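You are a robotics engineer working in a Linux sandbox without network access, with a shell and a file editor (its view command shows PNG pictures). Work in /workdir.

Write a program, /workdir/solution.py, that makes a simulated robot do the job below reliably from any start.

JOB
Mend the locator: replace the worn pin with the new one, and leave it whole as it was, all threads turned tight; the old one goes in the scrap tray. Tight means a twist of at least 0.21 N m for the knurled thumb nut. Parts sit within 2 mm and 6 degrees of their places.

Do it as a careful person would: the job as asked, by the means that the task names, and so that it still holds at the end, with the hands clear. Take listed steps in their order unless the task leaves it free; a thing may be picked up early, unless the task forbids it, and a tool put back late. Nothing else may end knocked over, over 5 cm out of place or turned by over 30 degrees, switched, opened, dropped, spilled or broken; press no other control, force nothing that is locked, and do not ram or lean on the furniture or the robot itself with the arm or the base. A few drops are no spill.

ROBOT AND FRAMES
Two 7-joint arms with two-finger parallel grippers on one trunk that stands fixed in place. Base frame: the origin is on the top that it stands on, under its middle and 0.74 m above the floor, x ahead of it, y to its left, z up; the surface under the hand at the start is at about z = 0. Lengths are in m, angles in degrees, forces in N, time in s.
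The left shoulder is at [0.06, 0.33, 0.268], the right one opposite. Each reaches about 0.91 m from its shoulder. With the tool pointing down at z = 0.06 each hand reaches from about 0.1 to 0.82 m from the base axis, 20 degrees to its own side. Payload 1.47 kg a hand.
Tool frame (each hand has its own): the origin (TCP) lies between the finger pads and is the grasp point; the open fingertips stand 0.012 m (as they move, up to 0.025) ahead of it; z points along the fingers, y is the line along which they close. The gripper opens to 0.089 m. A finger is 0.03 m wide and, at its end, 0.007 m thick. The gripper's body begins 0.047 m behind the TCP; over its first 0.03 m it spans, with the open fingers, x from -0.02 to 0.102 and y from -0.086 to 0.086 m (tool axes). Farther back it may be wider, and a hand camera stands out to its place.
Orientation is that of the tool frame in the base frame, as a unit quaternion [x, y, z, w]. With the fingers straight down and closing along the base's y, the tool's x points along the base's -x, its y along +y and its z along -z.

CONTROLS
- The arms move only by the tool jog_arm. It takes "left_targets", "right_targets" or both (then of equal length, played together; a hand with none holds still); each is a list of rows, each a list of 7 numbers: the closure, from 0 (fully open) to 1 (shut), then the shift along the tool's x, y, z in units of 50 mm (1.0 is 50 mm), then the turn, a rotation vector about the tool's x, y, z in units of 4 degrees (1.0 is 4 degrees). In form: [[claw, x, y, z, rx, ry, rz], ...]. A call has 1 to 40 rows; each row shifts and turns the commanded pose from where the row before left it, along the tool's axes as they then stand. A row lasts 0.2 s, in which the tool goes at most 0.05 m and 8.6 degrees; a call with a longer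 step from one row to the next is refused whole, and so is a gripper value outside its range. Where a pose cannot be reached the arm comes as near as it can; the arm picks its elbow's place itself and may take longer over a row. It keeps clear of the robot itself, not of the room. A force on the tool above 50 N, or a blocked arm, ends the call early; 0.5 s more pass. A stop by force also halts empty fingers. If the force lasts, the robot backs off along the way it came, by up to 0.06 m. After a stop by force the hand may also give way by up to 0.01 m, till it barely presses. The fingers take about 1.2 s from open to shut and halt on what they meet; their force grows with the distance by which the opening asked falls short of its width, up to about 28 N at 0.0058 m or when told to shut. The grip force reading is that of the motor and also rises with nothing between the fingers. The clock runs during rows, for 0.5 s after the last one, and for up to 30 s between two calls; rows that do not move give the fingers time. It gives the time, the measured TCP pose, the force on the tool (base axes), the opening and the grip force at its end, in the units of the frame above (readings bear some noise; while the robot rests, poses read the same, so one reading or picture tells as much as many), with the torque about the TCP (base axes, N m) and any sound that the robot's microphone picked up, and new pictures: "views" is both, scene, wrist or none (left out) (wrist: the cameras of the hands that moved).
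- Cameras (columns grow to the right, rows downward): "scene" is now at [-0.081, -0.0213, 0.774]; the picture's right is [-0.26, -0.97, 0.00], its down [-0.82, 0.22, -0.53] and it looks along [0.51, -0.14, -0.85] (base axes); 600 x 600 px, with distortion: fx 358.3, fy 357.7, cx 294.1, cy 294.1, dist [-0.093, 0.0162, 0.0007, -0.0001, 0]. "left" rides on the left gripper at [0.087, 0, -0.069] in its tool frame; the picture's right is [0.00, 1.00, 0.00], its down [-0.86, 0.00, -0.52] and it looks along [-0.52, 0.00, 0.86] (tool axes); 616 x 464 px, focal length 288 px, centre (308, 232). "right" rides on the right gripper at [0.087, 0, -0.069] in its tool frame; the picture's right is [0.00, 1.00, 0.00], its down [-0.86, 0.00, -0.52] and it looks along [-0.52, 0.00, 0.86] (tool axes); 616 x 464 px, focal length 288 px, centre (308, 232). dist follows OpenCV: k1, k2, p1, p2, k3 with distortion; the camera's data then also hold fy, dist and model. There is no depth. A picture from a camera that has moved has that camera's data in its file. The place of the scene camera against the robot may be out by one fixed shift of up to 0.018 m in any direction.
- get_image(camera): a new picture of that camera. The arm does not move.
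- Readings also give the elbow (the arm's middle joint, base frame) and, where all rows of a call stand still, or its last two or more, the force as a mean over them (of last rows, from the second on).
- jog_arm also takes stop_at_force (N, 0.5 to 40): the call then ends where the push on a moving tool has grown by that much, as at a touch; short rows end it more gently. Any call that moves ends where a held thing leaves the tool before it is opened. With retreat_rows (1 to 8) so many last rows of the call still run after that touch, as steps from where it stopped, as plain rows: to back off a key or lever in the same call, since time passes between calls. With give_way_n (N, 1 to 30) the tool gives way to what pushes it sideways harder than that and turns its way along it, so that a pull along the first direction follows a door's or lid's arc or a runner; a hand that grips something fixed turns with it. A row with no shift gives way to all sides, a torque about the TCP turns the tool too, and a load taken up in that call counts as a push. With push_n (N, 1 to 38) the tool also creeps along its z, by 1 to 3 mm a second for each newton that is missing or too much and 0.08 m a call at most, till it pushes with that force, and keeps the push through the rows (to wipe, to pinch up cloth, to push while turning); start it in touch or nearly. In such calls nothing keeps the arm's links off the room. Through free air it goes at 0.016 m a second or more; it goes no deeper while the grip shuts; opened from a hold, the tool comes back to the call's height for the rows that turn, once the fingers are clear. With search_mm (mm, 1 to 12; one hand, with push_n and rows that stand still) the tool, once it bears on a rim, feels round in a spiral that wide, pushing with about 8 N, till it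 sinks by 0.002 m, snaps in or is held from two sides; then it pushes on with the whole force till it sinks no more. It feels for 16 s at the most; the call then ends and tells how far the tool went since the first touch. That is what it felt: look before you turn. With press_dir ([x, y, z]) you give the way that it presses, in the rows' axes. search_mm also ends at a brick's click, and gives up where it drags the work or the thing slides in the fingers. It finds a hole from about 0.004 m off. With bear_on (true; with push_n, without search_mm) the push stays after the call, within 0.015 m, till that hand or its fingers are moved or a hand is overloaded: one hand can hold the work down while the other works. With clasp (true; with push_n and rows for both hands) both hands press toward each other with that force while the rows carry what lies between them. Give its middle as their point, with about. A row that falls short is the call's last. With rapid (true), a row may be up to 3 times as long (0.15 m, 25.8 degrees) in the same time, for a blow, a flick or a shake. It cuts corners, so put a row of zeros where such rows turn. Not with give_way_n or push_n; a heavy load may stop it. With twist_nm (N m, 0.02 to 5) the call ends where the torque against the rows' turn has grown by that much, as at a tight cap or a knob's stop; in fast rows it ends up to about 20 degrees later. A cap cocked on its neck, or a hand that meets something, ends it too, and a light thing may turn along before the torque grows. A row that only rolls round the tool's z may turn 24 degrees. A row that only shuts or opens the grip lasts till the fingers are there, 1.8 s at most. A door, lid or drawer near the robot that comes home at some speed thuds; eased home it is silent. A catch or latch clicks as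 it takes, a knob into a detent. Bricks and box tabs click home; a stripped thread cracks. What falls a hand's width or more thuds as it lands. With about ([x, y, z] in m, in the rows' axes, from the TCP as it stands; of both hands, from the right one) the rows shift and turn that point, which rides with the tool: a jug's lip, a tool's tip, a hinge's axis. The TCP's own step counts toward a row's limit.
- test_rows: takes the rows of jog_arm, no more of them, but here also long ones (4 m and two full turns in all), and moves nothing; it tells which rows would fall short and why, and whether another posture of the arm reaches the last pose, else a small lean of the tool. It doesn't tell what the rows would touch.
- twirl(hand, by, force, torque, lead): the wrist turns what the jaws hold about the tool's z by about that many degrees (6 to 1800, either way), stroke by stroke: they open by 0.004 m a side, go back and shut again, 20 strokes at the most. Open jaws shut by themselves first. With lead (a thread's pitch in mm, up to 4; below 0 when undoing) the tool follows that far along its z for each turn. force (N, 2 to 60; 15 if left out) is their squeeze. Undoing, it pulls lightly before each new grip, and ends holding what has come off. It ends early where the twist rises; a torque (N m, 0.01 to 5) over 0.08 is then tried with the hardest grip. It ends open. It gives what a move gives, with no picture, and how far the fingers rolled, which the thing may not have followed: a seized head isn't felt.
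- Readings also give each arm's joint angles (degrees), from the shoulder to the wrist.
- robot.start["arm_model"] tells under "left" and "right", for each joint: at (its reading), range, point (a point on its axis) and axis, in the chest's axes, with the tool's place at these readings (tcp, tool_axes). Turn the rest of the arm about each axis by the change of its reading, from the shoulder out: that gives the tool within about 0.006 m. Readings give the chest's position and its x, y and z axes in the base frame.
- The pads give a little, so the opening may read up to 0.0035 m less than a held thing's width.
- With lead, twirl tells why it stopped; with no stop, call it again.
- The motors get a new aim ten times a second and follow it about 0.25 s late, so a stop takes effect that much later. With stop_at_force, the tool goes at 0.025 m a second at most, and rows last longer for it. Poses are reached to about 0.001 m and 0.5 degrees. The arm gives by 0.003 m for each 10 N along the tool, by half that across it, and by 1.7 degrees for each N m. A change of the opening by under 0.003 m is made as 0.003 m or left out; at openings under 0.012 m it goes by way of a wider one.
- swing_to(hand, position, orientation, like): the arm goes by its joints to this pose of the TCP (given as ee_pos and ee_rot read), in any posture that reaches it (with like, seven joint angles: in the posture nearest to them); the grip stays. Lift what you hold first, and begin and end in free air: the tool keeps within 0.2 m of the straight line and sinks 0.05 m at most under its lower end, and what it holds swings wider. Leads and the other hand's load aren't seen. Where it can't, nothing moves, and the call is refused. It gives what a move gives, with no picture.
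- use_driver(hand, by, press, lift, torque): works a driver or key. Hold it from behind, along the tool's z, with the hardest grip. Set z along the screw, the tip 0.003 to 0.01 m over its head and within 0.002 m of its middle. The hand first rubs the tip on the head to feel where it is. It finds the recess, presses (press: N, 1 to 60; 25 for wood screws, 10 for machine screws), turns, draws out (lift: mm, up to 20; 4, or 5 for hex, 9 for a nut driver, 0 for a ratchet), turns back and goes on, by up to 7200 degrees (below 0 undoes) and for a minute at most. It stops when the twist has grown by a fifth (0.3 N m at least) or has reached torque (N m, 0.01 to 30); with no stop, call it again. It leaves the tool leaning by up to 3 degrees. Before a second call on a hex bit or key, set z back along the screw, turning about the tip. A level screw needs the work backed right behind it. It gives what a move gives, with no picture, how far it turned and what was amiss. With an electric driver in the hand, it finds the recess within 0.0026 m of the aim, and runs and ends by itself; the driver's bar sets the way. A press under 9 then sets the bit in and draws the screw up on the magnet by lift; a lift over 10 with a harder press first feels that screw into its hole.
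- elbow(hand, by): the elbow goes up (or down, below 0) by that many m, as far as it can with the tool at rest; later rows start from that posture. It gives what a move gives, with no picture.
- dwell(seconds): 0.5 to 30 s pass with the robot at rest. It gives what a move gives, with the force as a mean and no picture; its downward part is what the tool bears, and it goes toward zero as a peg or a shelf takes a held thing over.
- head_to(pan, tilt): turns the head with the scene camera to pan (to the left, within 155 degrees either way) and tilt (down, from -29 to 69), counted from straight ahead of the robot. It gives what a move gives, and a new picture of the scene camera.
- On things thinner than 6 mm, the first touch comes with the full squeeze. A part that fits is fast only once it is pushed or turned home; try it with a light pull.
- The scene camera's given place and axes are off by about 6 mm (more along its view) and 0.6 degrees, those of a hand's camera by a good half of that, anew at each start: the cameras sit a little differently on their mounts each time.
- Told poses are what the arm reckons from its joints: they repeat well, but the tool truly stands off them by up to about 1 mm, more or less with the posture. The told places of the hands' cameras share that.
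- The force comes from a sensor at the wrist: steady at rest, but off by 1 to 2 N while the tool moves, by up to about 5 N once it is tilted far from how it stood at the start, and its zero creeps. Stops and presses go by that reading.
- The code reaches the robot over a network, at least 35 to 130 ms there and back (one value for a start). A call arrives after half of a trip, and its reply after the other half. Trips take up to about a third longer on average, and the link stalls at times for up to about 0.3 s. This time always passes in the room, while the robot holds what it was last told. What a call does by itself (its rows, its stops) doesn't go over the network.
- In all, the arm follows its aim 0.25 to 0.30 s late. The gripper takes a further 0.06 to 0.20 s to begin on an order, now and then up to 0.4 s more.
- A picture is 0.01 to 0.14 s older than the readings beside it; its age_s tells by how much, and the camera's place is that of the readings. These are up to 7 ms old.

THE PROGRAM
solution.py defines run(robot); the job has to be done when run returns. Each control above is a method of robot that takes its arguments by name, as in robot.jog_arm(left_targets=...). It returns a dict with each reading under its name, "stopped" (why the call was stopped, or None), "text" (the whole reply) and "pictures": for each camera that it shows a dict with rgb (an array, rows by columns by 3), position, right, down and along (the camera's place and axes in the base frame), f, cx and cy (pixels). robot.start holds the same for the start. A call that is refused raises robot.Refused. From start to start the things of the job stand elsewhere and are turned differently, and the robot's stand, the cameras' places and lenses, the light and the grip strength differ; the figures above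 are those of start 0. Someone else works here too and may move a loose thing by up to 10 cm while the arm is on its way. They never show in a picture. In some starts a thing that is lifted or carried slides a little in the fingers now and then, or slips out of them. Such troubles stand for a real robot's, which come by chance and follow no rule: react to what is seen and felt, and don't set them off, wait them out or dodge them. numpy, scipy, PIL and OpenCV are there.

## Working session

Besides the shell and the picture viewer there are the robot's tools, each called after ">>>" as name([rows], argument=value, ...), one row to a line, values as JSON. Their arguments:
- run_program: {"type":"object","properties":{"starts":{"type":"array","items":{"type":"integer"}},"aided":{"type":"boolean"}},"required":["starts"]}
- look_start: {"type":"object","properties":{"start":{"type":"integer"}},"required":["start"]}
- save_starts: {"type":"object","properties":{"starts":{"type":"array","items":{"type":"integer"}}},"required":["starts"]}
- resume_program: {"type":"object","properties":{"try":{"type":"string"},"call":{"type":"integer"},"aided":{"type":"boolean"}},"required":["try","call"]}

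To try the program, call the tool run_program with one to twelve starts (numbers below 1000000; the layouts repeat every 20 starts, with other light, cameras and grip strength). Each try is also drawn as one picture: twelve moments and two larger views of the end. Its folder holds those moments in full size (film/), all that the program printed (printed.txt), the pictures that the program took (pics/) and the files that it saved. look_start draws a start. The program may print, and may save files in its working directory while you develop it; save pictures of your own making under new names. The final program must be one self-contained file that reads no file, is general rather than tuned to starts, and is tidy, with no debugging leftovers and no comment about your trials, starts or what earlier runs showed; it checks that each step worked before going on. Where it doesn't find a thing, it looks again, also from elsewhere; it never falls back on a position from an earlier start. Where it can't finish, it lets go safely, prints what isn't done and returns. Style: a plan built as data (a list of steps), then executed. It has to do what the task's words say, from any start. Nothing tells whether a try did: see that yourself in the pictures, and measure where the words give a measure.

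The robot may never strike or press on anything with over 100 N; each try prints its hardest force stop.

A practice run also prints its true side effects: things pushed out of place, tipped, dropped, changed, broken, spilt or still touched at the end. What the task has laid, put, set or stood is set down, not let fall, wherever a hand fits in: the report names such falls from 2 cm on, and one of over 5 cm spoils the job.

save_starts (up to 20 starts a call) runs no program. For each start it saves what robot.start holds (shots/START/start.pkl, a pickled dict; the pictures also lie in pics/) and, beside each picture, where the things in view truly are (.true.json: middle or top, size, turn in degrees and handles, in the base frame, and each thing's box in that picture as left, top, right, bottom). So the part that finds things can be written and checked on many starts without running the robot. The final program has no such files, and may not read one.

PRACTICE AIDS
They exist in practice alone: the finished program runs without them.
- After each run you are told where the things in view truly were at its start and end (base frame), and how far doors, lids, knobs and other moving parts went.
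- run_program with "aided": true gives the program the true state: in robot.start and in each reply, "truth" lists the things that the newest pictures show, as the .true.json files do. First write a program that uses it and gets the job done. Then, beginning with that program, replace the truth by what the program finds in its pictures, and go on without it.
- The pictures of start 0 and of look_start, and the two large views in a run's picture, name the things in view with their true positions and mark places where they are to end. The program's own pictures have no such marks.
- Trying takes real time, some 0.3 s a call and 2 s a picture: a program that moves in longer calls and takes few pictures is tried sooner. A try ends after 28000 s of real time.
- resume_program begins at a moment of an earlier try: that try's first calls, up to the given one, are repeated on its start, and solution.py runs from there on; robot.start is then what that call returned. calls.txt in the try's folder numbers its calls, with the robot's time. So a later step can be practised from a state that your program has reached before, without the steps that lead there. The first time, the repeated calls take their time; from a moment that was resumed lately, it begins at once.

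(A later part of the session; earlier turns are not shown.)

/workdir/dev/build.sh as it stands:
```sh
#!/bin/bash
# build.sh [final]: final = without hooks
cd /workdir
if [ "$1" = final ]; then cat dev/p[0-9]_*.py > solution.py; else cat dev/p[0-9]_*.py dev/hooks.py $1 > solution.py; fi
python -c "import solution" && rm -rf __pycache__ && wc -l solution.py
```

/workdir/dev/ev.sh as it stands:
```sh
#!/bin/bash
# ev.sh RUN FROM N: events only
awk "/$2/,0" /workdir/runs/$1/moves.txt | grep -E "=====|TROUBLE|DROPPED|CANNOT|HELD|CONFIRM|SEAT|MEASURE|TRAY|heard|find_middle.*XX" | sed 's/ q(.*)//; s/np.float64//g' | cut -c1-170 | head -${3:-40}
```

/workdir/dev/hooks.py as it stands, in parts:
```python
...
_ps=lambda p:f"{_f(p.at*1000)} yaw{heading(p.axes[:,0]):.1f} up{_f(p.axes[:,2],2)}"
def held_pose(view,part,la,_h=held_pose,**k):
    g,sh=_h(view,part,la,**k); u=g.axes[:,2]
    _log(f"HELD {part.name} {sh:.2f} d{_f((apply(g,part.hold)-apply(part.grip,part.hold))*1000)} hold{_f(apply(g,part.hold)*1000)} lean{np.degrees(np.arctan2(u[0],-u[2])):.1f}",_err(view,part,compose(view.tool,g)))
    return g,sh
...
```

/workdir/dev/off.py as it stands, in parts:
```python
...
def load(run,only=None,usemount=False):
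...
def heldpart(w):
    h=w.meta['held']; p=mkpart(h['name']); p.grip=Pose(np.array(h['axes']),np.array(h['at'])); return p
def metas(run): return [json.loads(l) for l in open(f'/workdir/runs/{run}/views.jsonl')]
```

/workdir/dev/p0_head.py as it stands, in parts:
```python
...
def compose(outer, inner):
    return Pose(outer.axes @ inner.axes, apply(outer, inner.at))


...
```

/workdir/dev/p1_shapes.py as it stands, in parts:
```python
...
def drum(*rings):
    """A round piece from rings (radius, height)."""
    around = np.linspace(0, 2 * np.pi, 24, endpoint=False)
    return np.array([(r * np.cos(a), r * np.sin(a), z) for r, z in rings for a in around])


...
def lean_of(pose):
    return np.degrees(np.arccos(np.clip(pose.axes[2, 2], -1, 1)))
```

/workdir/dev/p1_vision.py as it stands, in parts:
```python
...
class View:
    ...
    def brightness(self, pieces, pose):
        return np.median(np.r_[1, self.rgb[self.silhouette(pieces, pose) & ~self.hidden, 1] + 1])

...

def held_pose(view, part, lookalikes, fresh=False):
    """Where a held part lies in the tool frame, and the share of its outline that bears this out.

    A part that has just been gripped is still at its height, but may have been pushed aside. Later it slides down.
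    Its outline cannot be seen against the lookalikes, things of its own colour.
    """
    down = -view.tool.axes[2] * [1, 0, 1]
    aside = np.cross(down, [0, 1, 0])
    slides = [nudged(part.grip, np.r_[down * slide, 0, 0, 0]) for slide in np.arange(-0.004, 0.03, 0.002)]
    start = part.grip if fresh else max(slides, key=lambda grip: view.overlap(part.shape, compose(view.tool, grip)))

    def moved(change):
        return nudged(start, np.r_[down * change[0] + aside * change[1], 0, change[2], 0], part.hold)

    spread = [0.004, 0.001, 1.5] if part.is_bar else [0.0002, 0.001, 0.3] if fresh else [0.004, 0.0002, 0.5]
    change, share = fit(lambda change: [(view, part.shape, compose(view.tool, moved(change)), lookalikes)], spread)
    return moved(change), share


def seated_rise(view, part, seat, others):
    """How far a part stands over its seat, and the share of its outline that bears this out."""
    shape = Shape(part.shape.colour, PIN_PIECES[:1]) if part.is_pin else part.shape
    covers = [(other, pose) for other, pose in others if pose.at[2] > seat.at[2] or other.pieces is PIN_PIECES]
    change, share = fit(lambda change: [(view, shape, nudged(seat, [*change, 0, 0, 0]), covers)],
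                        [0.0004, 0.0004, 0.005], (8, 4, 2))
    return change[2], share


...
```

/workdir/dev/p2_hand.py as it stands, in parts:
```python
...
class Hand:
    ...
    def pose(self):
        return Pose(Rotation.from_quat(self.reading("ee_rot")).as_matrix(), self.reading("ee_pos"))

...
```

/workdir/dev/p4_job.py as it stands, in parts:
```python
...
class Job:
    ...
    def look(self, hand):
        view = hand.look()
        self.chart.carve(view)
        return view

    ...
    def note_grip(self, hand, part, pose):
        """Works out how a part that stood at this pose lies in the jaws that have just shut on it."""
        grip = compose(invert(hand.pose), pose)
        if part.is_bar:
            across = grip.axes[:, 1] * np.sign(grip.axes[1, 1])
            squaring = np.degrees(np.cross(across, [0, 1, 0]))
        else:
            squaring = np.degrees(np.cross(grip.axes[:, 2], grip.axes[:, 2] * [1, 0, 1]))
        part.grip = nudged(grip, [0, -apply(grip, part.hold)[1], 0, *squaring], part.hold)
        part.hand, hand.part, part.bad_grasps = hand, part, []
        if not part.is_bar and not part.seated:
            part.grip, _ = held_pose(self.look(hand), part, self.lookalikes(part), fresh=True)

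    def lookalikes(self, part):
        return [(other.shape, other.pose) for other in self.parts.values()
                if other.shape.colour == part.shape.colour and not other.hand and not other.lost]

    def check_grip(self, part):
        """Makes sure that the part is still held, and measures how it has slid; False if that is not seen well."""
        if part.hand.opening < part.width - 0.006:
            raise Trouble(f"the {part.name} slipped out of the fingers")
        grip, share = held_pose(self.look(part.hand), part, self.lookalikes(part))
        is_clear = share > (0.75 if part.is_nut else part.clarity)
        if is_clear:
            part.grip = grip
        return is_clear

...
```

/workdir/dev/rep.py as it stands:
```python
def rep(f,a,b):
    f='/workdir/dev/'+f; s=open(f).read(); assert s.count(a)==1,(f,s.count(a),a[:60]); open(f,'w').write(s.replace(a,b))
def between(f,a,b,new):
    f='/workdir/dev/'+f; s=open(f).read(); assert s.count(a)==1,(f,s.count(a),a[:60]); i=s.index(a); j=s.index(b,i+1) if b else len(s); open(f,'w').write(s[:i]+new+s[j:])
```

View /tmp/m.png

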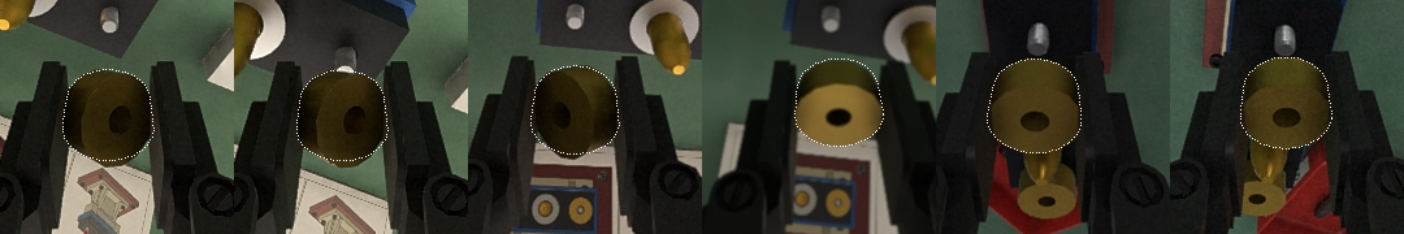

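```bash
cd /workdir && python - <<'EOF'
exec(open('dev/rep.py').read())
rep('p1_vision.py','def held_pose(view, part, lookalikes, fresh=False):','def held_pose(view, part, fresh=False):')
rep('p1_vision.py','    Its outline cannot be seen against the lookalikes, things of its own colour.\n','')
rep('p1_vision.py','compose(view.tool, moved(change)), lookalikes)], spread)','compose(view.tool, moved(change)), [])], spread)')
rep('p4_job.py','held_pose(self.look(hand), part, self.lookalikes(part), fresh=True)','held_pose(self.look(hand), part, fresh=True)')
rep('p4_job.py','held_pose(self.look(part.hand), part, self.lookalikes(part))','held_pose(self.look(part.hand), part)')
between('p4_job.py','    def lookalikes(','    def check_grip(','')
rep('hooks.py','def held_pose(view,part,la,_h=held_pose,**k):\n    g,sh=_h(view,part,la,**k)','def held_pose(view,part,_h=held_pose,**k):\n    g,sh=_h(view,part,**k)')
EOF
cat > /tmp/h.py <<'EOF'
exec(open('/workdir/dev/off.py').read())
import re
out=[]
for run in sorted(os.listdir('runs')):
    if not re.match('02[0156789]_',run) or not os.path.exists(f'runs/{run}/views.jsonl'): continue
    ms=[m for m in metas(run) if m['who'].startswith('check_grip') and m['held'] and 'nut' in m['held']['name']]
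    if not ms: continue
    vs=load(run,{m['n'] for m in ms},True)
    for m in ms:
        w=vs[m['n']]; w.camera.mount=np.array(m['mount']); p=heldpart(w)
        g,sh=held_pose(w,p); pose=compose(w.tool,g)
        if lean_of(pose)>20: continue
        r=w.brightness([drum((0.002,0.018))],pose)/w.brightness([drum((0.012,0.018))],pose)
        t=[t for t in m['truth'] or [] if 'nut' in t['name']]; t=t and min(t,key=lambda t:np.linalg.norm(t['centre']-pose.at))
        out.append((r,sh,run,m['n'],m['who'][11:40],t and t.get('tilt')))
out.sort(key=lambda o:-o[0])
for o in out[:30]: print('%.2f sh%.2f %s %d %s %s'%o)
print(len(out),np.percentile([o[0] for o in out],[10,50,90]))
print(sorted((round(o[1],2),round(o[0],2),o[-1]) for o in out)[:20])
EOF
python /tmp/h.py | sed 's/np.float64//g'
```

```text
1.64 sh0.62 021_start122 103 lower<set_down 50
1.13 sh0.52 021_start122 90 insist_on_grip<start_nut 50
1.13 sh0.59 021_start122 98 insist_on_grip<start_nut 50
1.13 sh0.59 021_start122 92 insist_on_grip<start_nut 50
1.13 sh0.57 021_start122 102 insist_on_grip<start_nut 50
1.13 sh0.77 028_start147 121 lower<set_down 46
1.12 sh0.63 021_start122 76 insist_on_grip<start_nut 49
1.12 sh0.65 021_start122 84 insist_on_grip<start_nut 50
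1.12 sh0.54 021_start122 88 insist_on_grip<start_nut 50
1.12 sh0.57 021_start122 89 insist_on_grip<start_nut 50
1.12 sh0.54 021_start122 91 insist_on_grip<start_nut 50
1.12 sh0.54 021_start122 97 insist_on_grip<start_nut 50
1.12 sh0.57 021_start122 101 insist_on_grip<start_nut 50
1.12 sh0.63 021_start122 83 insist_on_grip<start_nut 50
1.12 sh0.59 021_start122 100 insist_on_grip<start_nut 50
1.11 sh0.57 021_start122 79 insist_on_grip<start_nut 50
1.11 sh0.54 021_start122 94 insist_on_grip<start_nut 50
1.11 sh0.54 021_start122 95 insist_on_grip<start_nut 50
1.11 sh0.57 021_start122 212 insist_on_grip<start_nut 53
1.11 sh0.67 028_start147 167 take<fetch 49
1.11 sh0.53 021_start122 187 insist_on_grip<start_nut 49
1.10 sh0.59 028_start147 169 lower<set_down 49
1.10 sh0.57 021_start122 68 insist_on_grip<start_nut 48
1.10 sh0.59 021_start122 82 insist_on_grip<start_nut 50
1.10 sh0.61 021_start122 85 insist_on_grip<start_nut 50
1.10 sh0.57 021_start122 99 insist_on_grip<start_nut 50
1.09 sh0.62 021_start122 69 insist_on_grip<start_nut 49
1.09 sh0.64 021_start122 72 insist_on_grip<start_nut 49
1.09 sh0.59 021_start122 73 insist_on_grip<start_nut 49
1.09 sh0.59 021_start122 75 insist_on_grip<start_nut 49
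490 [0.07 0.36 1.08]
[((0.45), np.float32(1.08), 48), ((0.46), np.float32(1.07), 47), ((0.47), np.float32(1.06), 48), ((0.49), np.float32(1.05), 47), ((0.49), np.float32(1.05), 48), ((0.49), np.float32(1.07), 48), ((0.49), np.float32(1.09), 48), ((0.49), np.float32(1.09), 48), ((0.49), np.float32(1.09), 49), ((0.5), np.float32(1.07), 52), ((0.51), np.float32(0.28), 1), ((0.51), np.float32(1.07), 49), ((0.51), np.float32(1.08), 49), ((0.52), np.float32(0.3), 1), ((0.52), np.float32(1.07), 52), ((0.52), np.float32(1.09), 50), ((0.52), np.float32(1.13), 50), ((0.53), np.float32(0.13), 1), ((0.53), np.float32(1.03), 52), ((0.53), np.float32(1.05), 48)]
```

```bash
cd /workdir && sed -i '/^for o in out\[:30\]/,$d' /tmp/h.py && cat >> /tmp/h.py <<'EOF'
good=[o for o in out if o[-1] is not None and o[-1]!=[] and o[-1]<10]; bad=[o for o in out if o not in good]
for o in good[:6]: print('good %.2f sh%.2f %s %d %s %s'%o)
for o in bad[-8:]: print('bad %.2f sh%.2f %s %d %s %s'%o)
print(len(good),len(bad),sorted(round(float(o[1]),2) for o in good)[:8])
EOF
python /tmp/h.py
```

```text
good 0.48 sh0.94 029_start155 127 lower<set_down 0
good 0.48 sh0.91 029_start155 116 lower<set_down 1
good 0.48 sh0.92 029_start155 59 lower<set_down 0
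good 0.47 sh0.94 029_start155 105 lower<set_down 0
good 0.47 sh0.96 029_start155 70 lower<set_down 0
good 0.47 sh1.00 029_start156 135 lower<set_down 0
bad 1.02 sh0.74 021_start122 120 insist_on_grip<start_nut 47
bad 1.02 sh0.86 021_start122 123 insist_on_grip<start_nut 47
bad 1.02 sh0.91 021_start122 136 insist_on_grip<start_nut 47
bad 1.02 sh0.68 021_start122 114 insist_on_grip<start_nut 47
bad 1.02 sh0.81 021_start122 129 insist_on_grip<start_nut 47
bad 1.02 sh0.88 021_start122 148 insist_on_grip<start_nut 47
bad 1.01 sh0.55 021_start122 66 insist_on_grip<start_nut 47
bad 1.00 sh0.64 021_start122 65 insist_on_grip<start_nut 47
340 150 [0.51, 0.52, 0.53, 0.58, 0.63, 0.63, 0.65, 0.65]
```

```bash
cd /workdir && python - <<'EOF'
exec(open('dev/rep.py').read())
rep('p1_vision.py','''def seated_rise(''','''def shows_bore(view, pose):
    """Whether the dark bore of an upright nut shows in the middle of its top."""
    return view.brightness([drum((0.002, 0.018))], pose) < 0.75 * view.brightness([drum((0.012, 0.018))], pose)


def seated_rise(''')
rep('p4_job.py','''        grip, share = held_pose(self.look(part.hand), part)
        is_clear = share > (0.75 if part.is_nut else part.clarity)
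''','''        view = self.look(part.hand)
        grip, share = held_pose(view, part)
        pose = compose(view.tool, grip)
        is_clear = shows_bore(view, pose) if part.is_nut and lean_of(pose) < 20 else share > part.clarity
''')
EOF
dev/build.sh dev/drops2.py
```

```text
1682 solution.py
```

>>> run_program(starts=[157,158,159,160,161,162,163,164,165,166], aided=true)

```text
start 157: the program ran to its end; ended at 1067 s after 637 calls; force stops 0; side effects: none; picture: runs/030_start157/film.png
truly, at the start (base frame, m): new pin middle [0.34, 0.2, 0.053], turned -90.0 degrees; blue keeper plate middle [0.285, 0.0, 0.11], turned -90.0 degrees; black rest block middle [0.285, 0.0, 0.127], turned -90.0 degrees; knurled thumb nut middle [0.285, 0.042, 0.141], turned -90.0 degrees; knurled thumb nut middle [0.285, -0.042, 0.141], turned -90.0 degrees; worn pin middle [0.285, 0.0, 0.124], turned -90.0 degrees; loc scrap top [0.342, -0.211, 0.004], turned -90.0 degrees; leaflet middle [0.578, -0.036, 0.133], turned -100.0 degrees; scrap tray middle [0.342, -0.211, 0.018], turned -90.0 degrees
truly, at the end (base frame, m): new pin middle [0.285, 0.0, 0.124], turned -135.0 degrees; blue keeper plate middle [0.285, 0.0, 0.11], turned -90.0 degrees; black rest block middle [0.285, -0.001, 0.127], turned -90.0 degrees; knurled thumb nut middle [0.285, 0.042, 0.141], turned -166.0 degrees; knurled thumb nut middle [0.285, -0.042, 0.141], turned -4.0 degrees; worn pin middle [0.337, -0.212, 0.013], turned 13.0 degrees; loc scrap top [0.342, -0.211, 0.004], turned -90.0 degrees; scrap tray middle [0.342, -0.211, 0.018], turned -90.0 degrees
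take off the rest block: (induced) drop of rest block
take off the rest block: (induced) drop of rest block
fit the keeper plate: (induced) drop of keeper plate
fit the keeper plate: (induced) drop of keeper plate
The locator is mended.

start 158: the program ran to its end; ended at 873 s after 548 calls; force stops 0; side effects: none; picture: runs/030_start158/film.png
truly, at the start (base frame, m): new pin middle [0.39, 0.25, 0.053], turned -90.0 degrees; blue keeper plate middle [0.335, 0.05, 0.11], turned -90.0 degrees; black rest block middle [0.335, 0.05, 0.127], turned -90.0 degrees; knurled thumb nut middle [0.335, 0.092, 0.141], turned -90.0 degrees; knurled thumb nut middle [0.335, 0.008, 0.141], turned -90.0 degrees; worn pin middle [0.335, 0.05, 0.124], turned -90.0 degrees; loc scrap top [0.298, -0.168, 0.004], turned -105.0 degrees; scrap tray middle [0.298, -0.168, 0.018], turned -105.0 degrees; leaflet middle [0.652, 0.165, 0.133], turned -89.0 degrees
truly, at the end (base frame, m): new pin middle [0.335, 0.05, 0.124], turned -101.0 degrees; blue keeper plate middle [0.334, 0.05, 0.11], turned -90.0 degrees; black rest block middle [0.335, 0.05, 0.127], turned -90.0 degrees; knurled thumb nut middle [0.335, 0.092, 0.141], turned -29.0 degrees; knurled thumb nut middle [0.335, 0.008, 0.141], turned -50.0 degrees; worn pin middle [0.294, -0.171, 0.014], turned 175.0 degrees; loc scrap top [0.298, -0.168, 0.004], turned -105.0 degrees
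take off the second nut: (induced) drop of second nut
fit the new pin: (induced) drop of new pin
fit the keeper plate: (induced) drop of keeper plate
The locator is mended.

start 159: the program ran to its end; ended at 1059 s after 678 calls; force stops 0; side effects: none; picture: runs/030_start159/film.png
truly, at the start (base frame, m): new pin middle [0.34, 0.35, 0.053], turned -90.0 degrees; blue keeper plate middle [0.285, 0.15, 0.11], turned -90.0 degrees; black rest block middle [0.285, 0.15, 0.127], turned -90.0 degrees; knurled thumb nut middle [0.285, 0.192, 0.141], turned -90.0 degrees; knurled thumb nut middle [0.285, 0.108, 0.141], turned -90.0 degrees; worn pin middle [0.285, 0.15, 0.124], turned -90.0 degrees; loc scrap top [0.257, -0.088, 0.004], turned -118.0 degrees; leaflet middle [0.56, 0.095, 0.133], turned -91.0 degrees; scrap tray middle [0.257, -0.088, 0.018], turned -118.0 degrees
truly, at the end (base frame, m): new pin middle [0.285, 0.15, 0.124], turned -120.0 degrees; blue keeper plate middle [0.285, 0.15, 0.11], turned -90.0 degrees; black rest block middle [0.285, 0.149, 0.127], turned -90.0 degrees; knurled thumb nut middle [0.285, 0.192, 0.141], turned -121.0 degrees; knurled thumb nut middle [0.285, 0.108, 0.141], turned -25.0 degrees; worn pin middle [0.254, -0.093, 0.014], turned 164.0 degrees; loc scrap top [0.255, -0.091, 0.004], turned -119.0 degrees
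take off the second nut: (induced) drop of second nut
take off the second nut: the right hand lost what it held
take off the keeper plate: the right hand lost what it held
screw on the second nut: (induced) drop of second nut
screw on the second nut: (induced) drop of second nut
The locator is mended.

start 160: the program ran to its end; ended at 845 s after 520 calls; force stops 0; side effects: none; picture: runs/030_start160/film.png
truly, at the start (base frame, m): new pin middle [0.34, 0.15, 0.053], turned -90.0 degrees; blue keeper plate middle [0.285, -0.05, 0.11], turned -90.0 degrees; black rest block middle [0.285, -0.05, 0.127], turned -90.0 degrees; knurled thumb nut middle [0.285, -0.008, 0.141], turned -90.0 degrees; knurled thumb nut middle [0.285, -0.092, 0.141], turned -90.0 degrees; worn pin middle [0.285, -0.05, 0.124], turned -90.0 degrees; loc scrap top [0.408, -0.337, 0.004], turned -126.0 degrees; leaflet middle [0.543, 0.077, 0.133], turned -91.0 degrees; scrap tray middle [0.408, -0.337, 0.018], turned -126.0 degrees
truly, at the end (base frame, m): new pin middle [0.285, -0.05, 0.124], turned -134.0 degrees; blue keeper plate middle [0.285, -0.05, 0.11], turned -90.0 degrees; black rest block middle [0.285, -0.05, 0.127], turned -90.0 degrees; knurled thumb nut middle [0.285, -0.008, 0.141], turned 17.0 degrees; knurled thumb nut middle [0.285, -0.092, 0.141], turned 19.0 degrees; worn pin middle [0.405, -0.335, 0.013], turned -15.0 degrees; loc scrap top [0.408, -0.337, 0.004], turned -126.0 degrees; scrap tray middle [0.408, -0.337, 0.018], turned -126.0 degrees
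take off the first nut: (induced) drop of first nut
fit the new pin: (induced) drop of new pin
The locator is mended.

start 161: the program ran to its end; ended at 794 s after 491 calls; force stops 0; side effects: none; picture: runs/030_start161/film.png
truly, at the start (base frame, m): new pin middle [0.39, 0.25, 0.053], turned -90.0 degrees; blue keeper plate middle [0.335, 0.05, 0.11], turned -90.0 degrees; black rest block middle [0.335, 0.05, 0.127], turned -90.0 degrees; knurled thumb nut middle [0.335, 0.092, 0.141], turned -90.0 degrees; knurled thumb nut middle [0.335, 0.008, 0.141], turned -90.0 degrees; worn pin middle [0.335, 0.05, 0.124], turned -90.0 degrees; loc scrap top [0.434, -0.244, 0.004], turned -74.0 degrees; leaflet middle [0.583, 0.126, 0.133], turned -91.0 degrees; scrap tray middle [0.434, -0.244, 0.018], turned -74.0 degrees
truly, at the end (base frame, m): new pin middle [0.335, 0.05, 0.124], turned -90.0 degrees; blue keeper plate middle [0.335, 0.05, 0.11], turned -90.0 degrees; black rest block middle [0.335, 0.05, 0.127], turned -90.0 degrees; knurled thumb nut middle [0.335, 0.092, 0.141], turned 37.0 degrees; knurled thumb nut middle [0.335, 0.008, 0.141], turned 21.0 degrees; worn pin middle [0.432, -0.244, 0.013], turned 34.0 degrees; loc scrap top [0.434, -0.244, 0.004], turned -74.0 degrees
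The locator is mended.

start 162: the program ran to its end; ended at 767 s after 1148 calls; force stops 3, the hardest at 56 N; side effects: none; picture: runs/030_start162/film.png
truly, at the start (base frame, m): new pin middle [0.34, 0.35, 0.053], turned -90.0 degrees; blue keeper plate middle [0.285, 0.15, 0.11], turned -90.0 degrees; black rest block middle [0.285, 0.15, 0.127], turned -90.0 degrees; knurled thumb nut middle [0.285, 0.192, 0.141], turned -90.0 degrees; knurled thumb nut middle [0.285, 0.108, 0.141], turned -90.0 degrees; worn pin middle [0.285, 0.15, 0.124], turned -90.0 degrees; loc scrap top [0.266, -0.116, 0.004], turned -120.0 degrees; leaflet middle [0.608, 0.159, 0.133], turned -95.0 degrees; scrap tray middle [0.266, -0.116, 0.018], turned -120.0 degrees
truly, at the end (base frame, m): new pin middle [0.285, 0.15, 0.124], turned -120.0 degrees; blue keeper plate middle [0.285, 0.15, 0.11], turned -90.0 degrees; black rest block middle [0.285, 0.149, 0.127], turned -90.0 degrees; knurled thumb nut middle [0.392, -0.336, 0.009], turned -94.0 degrees; knurled thumb nut middle [0.285, 0.108, 0.148], turned -179.0 degrees; worn pin middle [0.264, -0.118, 0.013], turned 15.0 degrees; loc scrap top [0.265, -0.114, 0.004], turned -119.0 degrees
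take off the second nut: (induced) drop of second nut
screw on the first nut: (induced) drop of first nut
screw on the first nut: the right arm fell short of its aim
screw on the first nut: there is no place to leave the first nut
screw on the first nut: the right arm fell short of its aim
screw on the first nut: the right arm fell short of its aim
screw on the first nut: there is no place to leave the first nut
screw on the first nut: the right arm fell short of its aim
screw on the first nut: the right arm fell short of its aim
let go safely: there is no place to leave the first nut
let go safely: the right hand lost what it held
Not done: screw on the first nut; screw on the second nut; make sure that the first nut is still tight; make sure that the worn pin still lies in the tray; take the hands clear

start 163: the program ran to its end; ended at 668 s after 347 calls; force stops 0; side effects: none; picture: runs/030_start163/film.png
truly, at the start (base frame, m): new pin middle [0.29, 0.35, 0.053], turned -90.0 degrees; blue keeper plate middle [0.235, 0.15, 0.11], turned -90.0 degrees; black rest block middle [0.235, 0.15, 0.127], turned -90.0 degrees; knurled thumb nut middle [0.235, 0.192, 0.141], turned -90.0 degrees; knurled thumb nut middle [0.235, 0.108, 0.141], turned -90.0 degrees; worn pin middle [0.235, 0.15, 0.124], turned -90.0 degrees; loc scrap top [0.284, -0.124, 0.004], turned -112.0 degrees; leaflet middle [0.538, 0.198, 0.133], turned -103.0 degrees; scrap tray middle [0.284, -0.124, 0.018], turned -112.0 degrees
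truly, at the end (base frame, m): new pin middle [0.322, 0.24, 0.01], turned 40.0 degrees; blue keeper plate middle [0.358, -0.447, 0.006], turned -90.0 degrees; black rest block middle [0.453, -0.152, 0.011], turned -90.0 degrees; worn pin middle [0.289, -0.123, 0.013], turned 177.0 degrees; loc scrap top [0.284, -0.124, 0.004], turned -112.0 degrees
fit the new pin: (induced) drop of new pin
fit the new pin: the right arm fell short of its aim
fit the new pin: the right arm fell short of its aim
fit the new pin: the right arm fell short of its aim
fit the new pin: the right arm fell short of its aim
fit the new pin: the right arm fell short of its aim
fit the new pin: the right arm fell short of its aim
fit the new pin: the right arm fell short of its aim
Not done: fit the new pin; fit the keeper plate; fit the rest block; screw on the first nut; screw on the second nut; make sure that the first nut is still tight; make sure that the worn pin still lies in the tray; take the hands clear

start 164: the program ran to its end; ended at 1016 s after 581 calls; force stops 0; side effects: none; picture: runs/030_start164/film.png
truly, at the start (base frame, m): new pin middle [0.34, 0.2, 0.053], turned -90.0 degrees; blue keeper plate middle [0.285, 0.0, 0.11], turned -90.0 degrees; black rest block middle [0.285, 0.0, 0.127], turned -90.0 degrees; knurled thumb nut middle [0.285, 0.042, 0.141], turned -90.0 degrees; knurled thumb nut middle [0.285, -0.042, 0.141], turned -90.0 degrees; worn pin middle [0.285, 0.0, 0.124], turned -90.0 degrees; loc scrap top [0.444, -0.266, 0.004], turned -112.0 degrees; leaflet middle [0.499, 0.129, 0.133], turned -80.0 degrees; scrap tray middle [0.444, -0.266, 0.018], turned -112.0 degrees
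truly, at the end (base frame, m): new pin middle [0.285, 0.0, 0.124], turned -163.0 degrees; blue keeper plate middle [0.285, 0.0, 0.11], turned -90.0 degrees; black rest block middle [0.285, 0.001, 0.127], turned -90.0 degrees; knurled thumb nut middle [0.285, 0.042, 0.141], turned -16.0 degrees; knurled thumb nut middle [0.285, -0.042, 0.141], turned -14.0 degrees; worn pin middle [0.442, -0.264, 0.013], turned -2.0 degrees; loc scrap top [0.444, -0.266, 0.004], turned -112.0 degrees; scrap tray middle [0.444, -0.266, 0.018], turned -112.0 degrees
take off the rest block: (induced) drop of rest block
fit the keeper plate: (induced) drop of keeper plate
fit the keeper plate: (induced) drop of keeper plate
fit the rest block: (induced) drop of rest block
The locator is mended.

start 165: the program ran to its end; ended at 937 s after 596 calls; force stops 0; side effects: none; picture: runs/030_start165/film.png
truly, at the start (base frame, m): new pin middle [0.39, 0.3, 0.053], turned -90.0 degrees; blue keeper plate middle [0.335, 0.1, 0.11], turned -90.0 degrees; black rest block middle [0.335, 0.1, 0.127], turned -90.0 degrees; knurled thumb nut middle [0.335, 0.142, 0.141], turned -90.0 degrees; knurled thumb nut middle [0.335, 0.058, 0.141], turned -90.0 degrees; worn pin middle [0.335, 0.1, 0.124], turned -90.0 degrees; loc scrap top [0.527, -0.144, 0.004], turned -113.0 degrees; leaflet middle [0.548, 0.211, 0.133], turned -95.0 degrees
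truly, at the end (base frame, m): new pin middle [0.335, 0.1, 0.124], turned -2.0 degrees; blue keeper plate middle [0.335, 0.1, 0.11], turned -90.0 degrees; black rest block middle [0.335, 0.1, 0.127], turned -90.0 degrees; knurled thumb nut middle [0.335, 0.142, 0.141], turned -177.0 degrees; knurled thumb nut middle [0.335, 0.058, 0.141], turned -49.0 degrees; worn pin middle [0.52, -0.145, 0.013], turned -3.0 degrees; loc scrap top [0.527, -0.144, 0.004], turned -113.0 degrees
take off the first nut: (induced) drop of first nut
take off the keeper plate: (induced) drop of keeper plate
fit the new pin: (induced) drop of new pin
fit the rest block: (induced) drop of rest block
The locator is mended.

start 166: the program ran to its end; ended at 1071 s after 645 calls; force stops 0; side effects: none; picture: runs/030_start166/film.png
truly, at the start (base frame, m): new pin middle [0.29, 0.35, 0.053], turned -90.0 degrees; blue keeper plate middle [0.235, 0.15, 0.11], turned -90.0 degrees; black rest block middle [0.235, 0.15, 0.127], turned -90.0 degrees; knurled thumb nut middle [0.235, 0.192, 0.141], turned -90.0 degrees; knurled thumb nut middle [0.235, 0.108, 0.141], turned -90.0 degrees; worn pin middle [0.235, 0.15, 0.124], turned -90.0 degrees; loc scrap top [0.253, -0.157, 0.004], turned -116.0 degrees; leaflet middle [0.512, 0.19, 0.133], turned -87.0 degrees; scrap tray middle [0.253, -0.157, 0.018], turned -116.0 degrees
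truly, at the end (base frame, m): new pin middle [0.235, 0.15, 0.124], turned -120.0 degrees; blue keeper plate middle [0.235, 0.15, 0.11], turned -90.0 degrees; black rest block middle [0.235, 0.149, 0.127], turned -90.0 degrees; knurled thumb nut middle [0.235, 0.108, 0.141], turned 101.0 degrees; knurled thumb nut middle [0.116, 0.036, 0.013], turned -144.0 degrees; worn pin middle [0.256, -0.155, 0.013], turned -155.0 degrees; loc scrap top [0.253, -0.157, 0.004], turned -116.0 degrees
take off the first nut: (induced) drop of first nut
take off the keeper plate: (induced) drop of keeper plate
fit the rest block: (induced) drop of rest block
screw on the first nut: no hand can get at the first nut
screw on the first nut: (induced) drop of first nut
screw on the second nut: no hand can get at the second nut
screw on the second nut: no hand can get at the second nut
screw on the second nut: no hand can get at the second nut
screw on the second nut: no hand can get at the second nut
screw on the second nut: no hand can get at the second nut
screw on the second nut: no hand can get at the second nut
screw on the second nut: no hand can get at the second nut
screw on the second nut: no hand can get at the second nut
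Not done: screw on the second nut; make sure that the first nut is still tight; make sure that the worn pin still lies in the tray; take the hands clear
```

```bash
cd /workdir && awk '/DROPPED first nut/,0' runs/030_start162/moves.txt | grep -v -E "VIEW|CANNOT|\] settle<" | cut -c1-200 | head -44; echo; awk '/DROPPED/,0' runs/030_start163/moves.txt | grep -v -E "VIEW|\] settle<" | cut -c1-180 | head -24
```

```text
[575] DROPPED first nut (352 -103 119) travel<start_nut<screw_on
[575] TROUBLE (induced) drop of first nut
[576] open_to<recover r (352.0 -103.4 118.6) r50.6 t-0.1 F(0.1 -0.1 -0.1) T-0.04 w8.0 q(8 -11 30 147 8 43 -98)  
[577] feel<recover r (352.0 -103.4 118.6) r50.6 t-0.1 F(0.1 -0.1 -0.2) T-0.03 w8.0 q(8 -11 30 147 8 43 -98)  
[579] travel<views_round<likely_places r (352.5 -102.4 270.4) r31.9 t0.0 F(0.1 0.1 -0.1) T-0.04 w8.0 q(9 -23 25 130 10 71 -119)  
[584] travel<views_round<likely_places r (352.4 -102.8 270.0) r172.1 t-0.2 F(0.2 -0.1 -0.1) T-0.04 w8.0 q(-19 -32 47 129 24 76 8)  
[587] travel<views_round<examine r (351.2 -102.4 119.5) r131.9 t-0.1 F(0.2 -0.1 -0.1) T-0.03 w8.0 q(-16 -15 54 146 18 45 -24)  
[591] travel<views_round<examine r (352.0 -103.4 119.4) r-113.3 t-0.2 F(0.2 -0.1 0.0) T-0.04 w8.0 q(-36 -30 73 144 38 52 76)  
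[599] travel<views_round<examine r (352.2 -103.2 120.1) r17.0 t0.4 F(0.1 -0.2 0.0) T-0.04 w8.0 q(3 -11 35 146 9 44 -132)  
[599] TRAY True 0.79 (267.7 -115.5 -0.0) yaw61.1 up(0.00 0.00 1.00)
[599] MEASURE first nut (351.9 -103.2 0.0) (0 4 35) None
[602] travel<views_round<examine r (284.3 150.6 223.3) r-10.0 t0.2 F(-0.2 -0.1 -0.1) T-0.04 w8.0 q(19 18 52 102 -16 67 -114)  
[606] travel<views_round<examine r (284.1 150.5 223.4) r105.0 t-0.2 F(0.1 -0.1 -0.2) T-0.04 w8.0 q(32 14 36 103 -9 66 -4)  
[611] travel<views_round<examine r (284.2 150.1 223.6) r-139.9 t-0.2 F(0.0 -0.1 -0.1) T-0.04 w8.0 q(43 13 24 103 -5 66 109)  
[611] MEASURE first nut (285.0 150.0 104.0) (0 30 116 132 138 142) None
[619] travel<scan<likely_places r (461.5 -359.4 380.2) r-179.9 t-0.1 F(-0.2 0.2 -0.2) T-0.05 w8.0 q(17 -15 -18 106 -4 88 0)  
[622] travel<scan<likely_places r (459.7 -38.5 379.3) r179.5 t-0.1 F(0.2 0.3 -0.3) T-0.03 w8.0 q(32 5 5 87 -0 89 36)  
[628] travel<scan<likely_places r (299.4 -19.3 379.8) r-0.2 t0.1 F(-0.1 0.1 -0.1) T-0.03 w8.0 q(49 -16 3 108 1 88 -129)  
[632] travel<scan<likely_places r (300.7 -360.2 379.9) r-0.1 t0.2 F(-0.2 0.2 -0.2) T-0.03 w8.0 q(38 -51 -23 127 -18 101 -161)  
[636] travel<views_round<examine r (500.8 -305.0 130.3) r51.6 t-0.1 F(-0.1 0.1 0.1) T-0.05 w8.0 q(38 3 -35 131 2 46 -127)  
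[641] travel<views_round<examine r (500.5 -304.5 254.5) r166.9 t-0.1 F(-0.1 0.1 -0.3) T-0.05 w8.0 q(32 -7 -27 119 -4 67 -7)  
[645] travel<views_round<examine r (500.0 -305.4 130.1) r-78.2 t0.1 F(-0.1 0.0 0.0) T-0.04 w8.0 q(24 3 -21 131 1 46 104)  
[645] MEASURE first nut (575.4 -305.6 10.5) (0) 0.99 (573.8 -305.2 0.0) yaw0.2 up(0.00 0.00 1.00) ERR(0.8 -0.2 0.0) yaw-17.8 ttilt0
[648] open_to<approach<take r (499.9 -305.4 130.1) r-78.2 t0.1 F(-0.1 -0.1 0.0) T-0.04 w48.0 q(24 3 -21 131 1 46 104)  
[655] travel<approach<take r (560.6 -308.2 60.6) r165.0 t60.0 F(1.0 -0.4 0.6) T0.03 w48.0 q(36 54 -47 145 -26 -79 34)  
[655] CONFIRM first nut True ov0.95 sh0.86 d(-0.0 0.8 0.0) (573.8 -304.3 0.0) yaw0.2 up(0.00 0.00 1.00) ERR(0.8 0.7 0.0) yaw-17.8 ttilt0
[658] feel<take<fetch r (560.0 -307.4 27.2) r165.0 t60.0 F(1.0 -0.4 0.4) T0.03 w48.0 q(33 60 -42 142 -22 -82 32)  
[660] open_to<take<fetch r (560.0 -307.5 27.4) r165.0 t60.0 F(1.2 -0.7 0.9) T0.02 w28.0 q(33 60 -42 142 -22 -82 32)  
[660] HELD first nut 0.81 d(-0.2 0.0 -0.4) hold(-6.5 0.0 19.6) lean60.0 ERR(0.2 0.0 -0.0) yaw-18.9 ttilt0
[662] feel<take<fetch r (559.9 -307.2 45.4) r165.0 t60.0 F(1.0 -0.7 -0.5) T0.08 w28.0 q(35 56 -44 144 -24 -80 33)  
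[662] HELD first nut 0.67 d(-0.3 0.0 0.2) hold(-6.8 0.0 19.8) lean59.9 ERR(0.2 0.3 -0.4) yaw-18.8 ttilt0
[665] travel<set_down<fetch r (385.2 -234.5 43.4) r119.8 t59.7 F(1.1 -0.3 -0.6) T0.09 w28.0 q(4 47 -28 154 -75 -83 -12)  
[665] HELD first nut 0.60 d(-0.2 0.0 0.2) hold(-7.0 0.0 20.0) lean59.9 ERR(0.0 0.4 -0.7) yaw-18.6 ttilt0
[667] feel<lower<set_down r (385.8 -234.2 27.7) r119.8 t59.7 F(0.7 -0.2 0.8) T0.06 w28.0 q(-4 48 -20 153 -75 -79 -16) stopped in row 6 (right hand): t 
[668] open_to<let_go<lower r (385.7 -234.2 27.6) r119.8 t59.7 F(0.9 -0.1 0.2) T0.06 w44.0 q(-4 48 -20 153 -75 -79 -16)  
[669] let_go<lower<set_down r (384.8 -233.9 60.2) r119.8 t59.7 F(0.8 -0.2 0.0) T0.05 w44.0 q(-3 40 -23 156 -79 -76 -12)  
[669] CONFIRM first nut True ov0.95 sh0.77 d(-0.3 -0.0 0.0) (392.3 -222.3 0.0) yaw45.4 up(-0.00 0.00 1.00) ERR(0.3 -0.3 0.0) yaw-18.6 ttilt0
[671] open_to<approach<take r (385.0 -234.0 60.5) r119.8 t59.7 F(0.8 -0.3 0.0) T0.06 w48.0 q(-3 40 -23 156 -79 -76 -12)  
[674] travel<approach<take r (393.0 -221.8 59.3) r90.0 t0.0 F(0.2 0.3 -0.3) T-0.04 w48.0 q(53 26 -45 122 -153 -42 80)  
[674] CONFIRM first nut True ov0.97 sh1.00 d(-0.2 -0.1 0.0) (392.1 -222.3 0.0) yaw45.4 up(-0.00 0.00 1.00) ERR(0.1 -0.3 0.0) yaw-18.6 ttilt0
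[677] feel<take<fetch r (391.9 -222.1 27.6) r90.0 t0.1 F(-0.5 0.2 -0.5) T-0.05 w48.0 q(50 29 -41 124 -148 -38 76)  
[679] open_to<take<fetch r (391.8 -222.2 27.6) r90.0 t0.1 F(-0.3 0.1 0.3) T-0.04 w26.0 q(50 29 -41 124 -148 -38 76)  
[679] HELD first nut 1.00 d(-0.5 0.0 -0.0) hold(-0.6 0.0 15.6) lean0.1 ERR(-0.2 0.2 0.0) yaw-21.6 ttilt0
[681] feel<take<fetch r (392.5 -222.4 45.2) r90.0 t0.1 F(-0.2 0.0 -0.8) T-0.04 w26.0 q(52 27 -44 123 -150 -40 78)  

[461] DROPPED new pin (282 316 142) travel<hover_over_seat<put_on
[461] TROUBLE (induced) drop of new pin
[462] open_to<recover l (281.5 315.6 142.0) r-115.2 t-0.1 F(-0.2 -0.2 0.1) T-0.01 w8.0 q(17 -50 -15 170 -13 60 -50)  
[463] feel<recover l (281.5 315.6 142.0) r-115.2 t-0.1 F(0.0 -0.4 -0.1) T-0.01 w8.0 q(17 -50 -15 170 -13 60 -50)  
[466] travel<views_round<likely_places l (281.0 316.6 269.6) r-66.4 t-0.2 F(-0.5 -0.1 0.0) T-0.01 w8.0 q(34 -58 -20 150 -17 86 -90)  
[471] travel<views_round<likely_places l (281.1 316.5 269.4) r153.7 t-0.4 F(-0.2 -0.2 0.1) T0.00 w8.0 q(-8 -54 8 151 7 83 22)  
[474] travel<views_round<examine l (308.1 243.3 130.1) r-150.6 t-0.3 F(-0.5 -0.2 0.1) T0.00 w8.0 q(12 -35 8 165 6 50 -15)  
[479] travel<views_round<examine l (308.2 243.5 129.7) r94.0 t-0.3 F(-0.3 -0.6 0.3) T-0.01 w8.0 q(-10 -40 32 164 25 54 86)  
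[486] travel<views_round<examine l (308.3 243.8 129.3) r-35.6 t-0.1 F(-0.6 -0.4 0.2) T0.00 w8.0 q(34 -36 -16 165 -12 51 -116)  
[486] MEASURE new pin (308.5 243.4 10.0) (0 8) 0.88 (279.9 278.5 12.4) yaw127.3 up(0.60 -0.79 -0.06) ERR(1.1 -0.3 0.8) yaw-89.7 ttilt94
[488] open_to<draw_out<approach l (308.4 243.6 130.5) r-35.7 t-0.1 F(-0.6 -0.4 0.2) T0.00 w0.0 q(34 -36 -16 165 -12 51 -116)  
[494] travel<draw_out<approach l (325.0 219.3 61.1) r150.1 t-0.2 F(-0.5 -0.1 0.5) T-0.01 w0.0 q(4 -16 21 165 12 31 44)  
[496] feel<draw_out<approach l (325.3 219.1 40.3) r150.1 t-0.2 F(-0.5 -0.3 1.3) T-0.01 w0.0 q(3 -11 22 166 10 25 45) stopped in row 7 (left hand): th 
[499] drag<draw_out<approach l (345.3 218.6 39.7) r150.2 t-0.4 F(-3.5 0.3 11.1) T-0.02 w0.0 q(1 -7 22 162 7 25 46)  
[500] drag<draw_out<approach l (344.9 218.5 76.4) r150.1 t-0.2 F(-0.4 -0.2 0.3) T-0.01 w0.0 q(2 -16 21 161 10 34 44)  
[503] travel<views_round<likely_places l (315.6 231.8 269.6) r170.9 t0.3 F(-0.3 -0.5 0.2) T0.00 w0.0 q(8 -42 10 145 7 76 23)  
[508] travel<views_round<likely_places l (315.9 231.6 269.5) r-49.0 t0.1 F(-0.4 -0.3 0.1) T0.00 w0.0 q(43 -44 -17 145 -12 77 -98)  
[511] travel<views_round<examine l (323.4 239.1 130.0) r-35.9 t-0.4 F(-0.2 -0.3 0.4) T-0.01 w0.0 q(44 -34 -27 162 -19 50 -110)  
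[515] travel<views_round<examine l (324.5 239.4 129.6) r-151.0 t0.1 F(-0.4 -0.6 0.5) T0.00 w0.0 q(23 -31 -4 162 -3 48 -8)  
[520] travel<views_round<examine l (324.3 239.8 129.9) r93.9 t0.1 F(-0.1 -0.5 0.4) T0.00 w0.0 q(0 -32 20 162 14 49 94)  
[520] MEASURE new pin (324.3 238.8 10.0) (0 8) 0.86 (295.1 275.0 12.4) yaw-179.2 up(0.61 -0.79 -0.06) ERR(0.5 -0.6 -0.2) yaw-39.2 ttilt93
[526] park<make_way<can_get_to l (278.2 480.7 360.9) r-114.5 t0.3 F(-0.3 -0.7 0.3) T0.00 w0.0 q(28 -56 -33 128 -28 102 -63)  
[527] open_to<approach<take r (279.6 -480.6 359.6) r114.4 t-0.1 F(0.4 0.0 0.4) T0.00 w35.6 q(45 -66 -36 126 -35 111 -51)  
[537] travel<approach<take r (334.7 213.1 78.8) r53.3 t29.5 F(-0.1 -0.8 0.7) T-0.04 w35.6 q(175 -90 -91 100 -73 64 -36)  
```

```bash
cd /workdir && awk '/^\[681\]/,0' runs/030_start162/moves.txt | grep -v -E "VIEW|CANNOT" | cut -c1-200 | head -22; grep -n -i "force" runs/030_start162/moves.txt | cut -c1-220| head -5; echo; awk '/^\[537\]/,0' runs/030_start163/moves.txt | grep -v -E "VIEW" | cut -c1-180 | head -16; dev/ev.sh 030_start166 "DROPPED first nut" 200 | grep -v -E "CANNOT|HELD|SEAT|CONFIRM|TRAY" | head -24
```

```text
[681] feel<take<fetch r (392.5 -222.4 45.2) r90.0 t0.1 F(-0.2 0.0 -0.8) T-0.04 w26.0 q(52 27 -44 123 -150 -40 78)  
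[681] HELD first nut 1.00 d(0.0 0.0 -0.0) hold(-0.6 0.0 15.5) lean0.1 ERR(0.5 0.0 -0.3) yaw-21.6 ttilt0
[686] travel<start_nut<screw_on r (284.8 107.9 211.4) r-22.5 t0.1 F(-0.2 0.0 -0.6) T-0.05 w26.0 q(76 39 -25 68 -164 -76 30)  
[686] HELD first nut 1.00 d(-0.0 0.0 0.0) hold(-0.6 0.0 15.5) lean0.1 ERR(0.3 0.1 -0.2) yaw-21.1 ttilt0
[687] settle<start_nut<screw_on r (284.8 108.1 177.5) r-22.5 t0.1 F(-0.1 -0.1 -0.5) T-0.04 w26.0 q(77 40 -25 73 -163 -71 29)  
[688] settle<start_nut<screw_on r (283.9 107.9 175.5) r-23.0 t0.1 F(-0.2 0.0 -0.6) T-0.05 w26.0 q(79 40 -29 73 -161 -71 27)  
[688] settle<start_nut<screw_on r (284.1 107.9 172.1) r-23.0 t0.1 F(-0.2 -0.1 -0.5) T-0.05 w26.0 q(79 40 -29 74 -161 -71 27)  
[690] feel<start_nut<screw_on r (284.7 108.0 167.1) r-23.0 t0.1 F(0.0 -0.3 0.1) T-0.04 w26.0 q(79 40 -28 74 -161 -70 27) stopped in row 5 (right hand): t 
[691] start_nut<screw_on r (284.7 108.0 167.1) r-23.0 t0.1 F(-0.5 -0.6 2.2) T-0.05 w26.0 q(79 40 -29 74 -161 -70 26)  
[694] twist<start_nut<screw_on r (285.6 107.9 166.6) r156.7 t0.2 F(2.9 2.7 2.8) T-0.03 w26.0 q(101 72 -92 81 -107 -95 175)  
[694] TROUBLE the right arm fell short of its aim
[695] feel<recover r (285.5 107.8 166.7) r156.7 t0.3 F(0.2 0.4 0.7) T-0.04 w25.5 q(101 72 -92 81 -107 -94 175) stopped in row 4 (right hand): t 
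[695] TROUBLE there is no place to leave the first nut
[710] feel<recover r (285.5 107.9 166.7) r156.7 t0.3 F(-0.1 0.1 -0.6) T-0.04 w25.5 q(101 72 -92 81 -108 -94 175) stopped in row 4 (right hand): t 
[711] travel<start_nut<screw_on r (285.5 107.8 166.7) r156.6 t0.4 F(4.5 8.5 -19.4) T-0.04 w25.5 q(101 72 -92 81 -108 -94 175)  
[711] TROUBLE the right arm fell short of its aim
[713] feel<recover r (285.3 107.8 166.9) r156.1 t0.8 F(-0.1 0.6 -0.4) T-0.03 w25.5 q(101 72 -92 82 -108 -94 175) stopped in row 4 (right hand): t 
[714] travel<start_nut<screw_on r (285.3 107.8 167.0) r155.5 t0.7 F(5.3 6.7 -39.6) T-0.06 w25.5 q(101 71 -92 82 -108 -94 174)  
[714] TROUBLE the right arm fell short of its aim
[715] feel<recover r (285.1 107.9 167.2) r155.5 t0.7 F(-0.1 0.0 -0.8) T-0.04 w25.5 q(101 70 -91 81 -110 -93 175) stopped in row 3 (right hand): t 
[715] TROUBLE there is no place to leave the first nut
[730] feel<recover r (285.1 107.9 167.2) r155.5 t0.7 F(-0.6 -1.3 -4.5) T-0.04 w25.5 q(101 70 -90 81 -110 -93 175) stopped in row 4 (right hand): t 

[537] travel<approach<take r (334.7 213.1 78.8) r53.3 t29.5 F(-0.1 -0.8 0.7) T-0.04 w35.6 q(175 -90 -91 100 -73 64 -36)  
[537] TROUBLE the right arm fell short of its aim
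[538] feel<recover r (334.7 213.1 78.8) r53.3 t29.5 F(-0.1 -0.7 1.0) T-0.03 w35.6 q(175 -89 -91 100 -73 64 -36)  
[547] park<make_way<can_get_to r (280.7 -479.8 360.2) r114.2 t-0.1 F(0.1 -0.1 0.5) T-0.01 w35.6 q(77 -86 -32 122 -46 134 -27)  
[557] travel<approach<take r (334.5 212.7 79.9) r53.3 t29.4 F(0.0 -0.6 0.9) T-0.02 w35.6 q(175 -88 -92 100 -72 63 -36)  
[557] TROUBLE the right arm fell short of its aim
[558] feel<recover r (334.3 212.6 79.9) r53.3 t29.4 F(0.0 -0.6 0.6) T-0.02 w35.6 q(175 -88 -92 100 -72 63 -36)  
[568] park<make_way<can_get_to r (281.2 -480.2 358.4) r114.0 t0.5 F(0.3 -0.1 0.4) T0.00 w35.6 q(77 -86 -32 122 -46 133 -27)  
[577] travel<approach<take r (333.9 213.3 81.4) r53.2 t29.3 F(-0.1 -0.7 1.0) T-0.03 w35.6 q(175 -88 -92 100 -72 64 -36)  
[577] TROUBLE the right arm fell short of its aim
[578] feel<recover r (333.4 213.2 81.3) r53.2 t29.3 F(-0.1 -0.8 0.9) T-0.04 w35.6 q(175 -88 -92 100 -72 64 -36)  
[588] park<make_way<can_get_to r (282.0 -481.4 356.5) r114.1 t0.2 F(0.3 -0.1 0.6) T0.01 w35.6 q(76 -86 -32 122 -46 133 -28)  
[597] travel<approach<take r (334.0 214.0 79.6) r53.0 t29.9 F(0.0 -0.7 0.8) T-0.01 w35.6 q(175 -91 -90 100 -74 65 -36)  
[597] TROUBLE the right arm fell short of its aim
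[598] feel<recover r (333.5 214.1 79.6) r53.0 t29.9 F(0.0 -0.7 0.9) T-0.02 w35.6 q(175 -91 -90 100 -74 65 -36)  
[608] park<make_way<can_get_to r (278.4 -479.9 359.4) r114.3 t0.1 F(0.4 0.3 0.0) T0.00 w35.6 q(78 -87 -31 122 -46 135 -25)  
[211] DROPPED first nut (235 108 228) unscrew<take_off
[211] TROUBLE (induced) drop of first nut
[224] MEASURE first nut (234.9 150.3 104.0) (0 30 116 132 138 142) None
[245] MEASURE first nut (120.3 34.4 14.0) (0) 0.85 (109.8 43.6 14.0) yaw35.5 up(0.58 -0.81 -0.00) ERR(-0.9 0.3 1.0) yaw-0.5 ttilt90
[245] ===== take off the second nut calls 140
[366] ===== take off the rest block calls 213
[391] ===== take off the keeper plate calls 231
[408] DROPPED keeper plate (235 151 164) feel<take<take_off
[408] TROUBLE (induced) drop of keeper plate
[426] MEASURE keeper plate (234.9 150.3 104.0) (0 30 104 142) 0.94 (235.0 150.6 104.0) yaw89.8 up(0.00 -0.00 1.00) ERR(0.0 0.6 0.0) yaw-0.2 ttilt0
[451] ===== lay the worn pin in the scrap tray calls 269
[496] ===== fit the new pin calls 291
[527] ===== fit the keeper plate calls 315
[564] ===== fit the rest block calls 338
[585] DROPPED rest block (355 -262 91) travel<hover_over_seat<put_on
[585] TROUBLE (induced) drop of rest block
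[610] MEASURE rest block (345.2 -260.0 17.4) (0) 0.94 (344.3 -260.3 0.0) yaw98.8 up(0.00 -0.00 1.00) ERR(0.3 -0.3 0.0) yaw-0.2 ttilt0
[644] ===== screw on the first nut calls 395
[644] TROUBLE no hand can get at the first nut
[671] MEASURE first nut (396.6 -222.6 11.3) (0 18) 0.93 (395.6 -222.3 0.0) yaw1.3 up(-0.00 0.00 1.00) ERR(-0.4 -0.3 0.0) yaw-16.7 ttilt0
[699] DROPPED first nut (236 109 195) settle<start_nut<screw_on
[699] TROUBLE (induced) drop of first nut
[711] MEASURE first nut (234.9 150.3 104.0) (0 30 116 132 138 142) 0.88 (235.0 108.1 138.0) yaw-0.4 up(0.00 0.00 1.00) ERR(-0.0 0.1 -1.0) yaw-49.4 ttilt0
[831] ===== screw on the second nut calls 512
```

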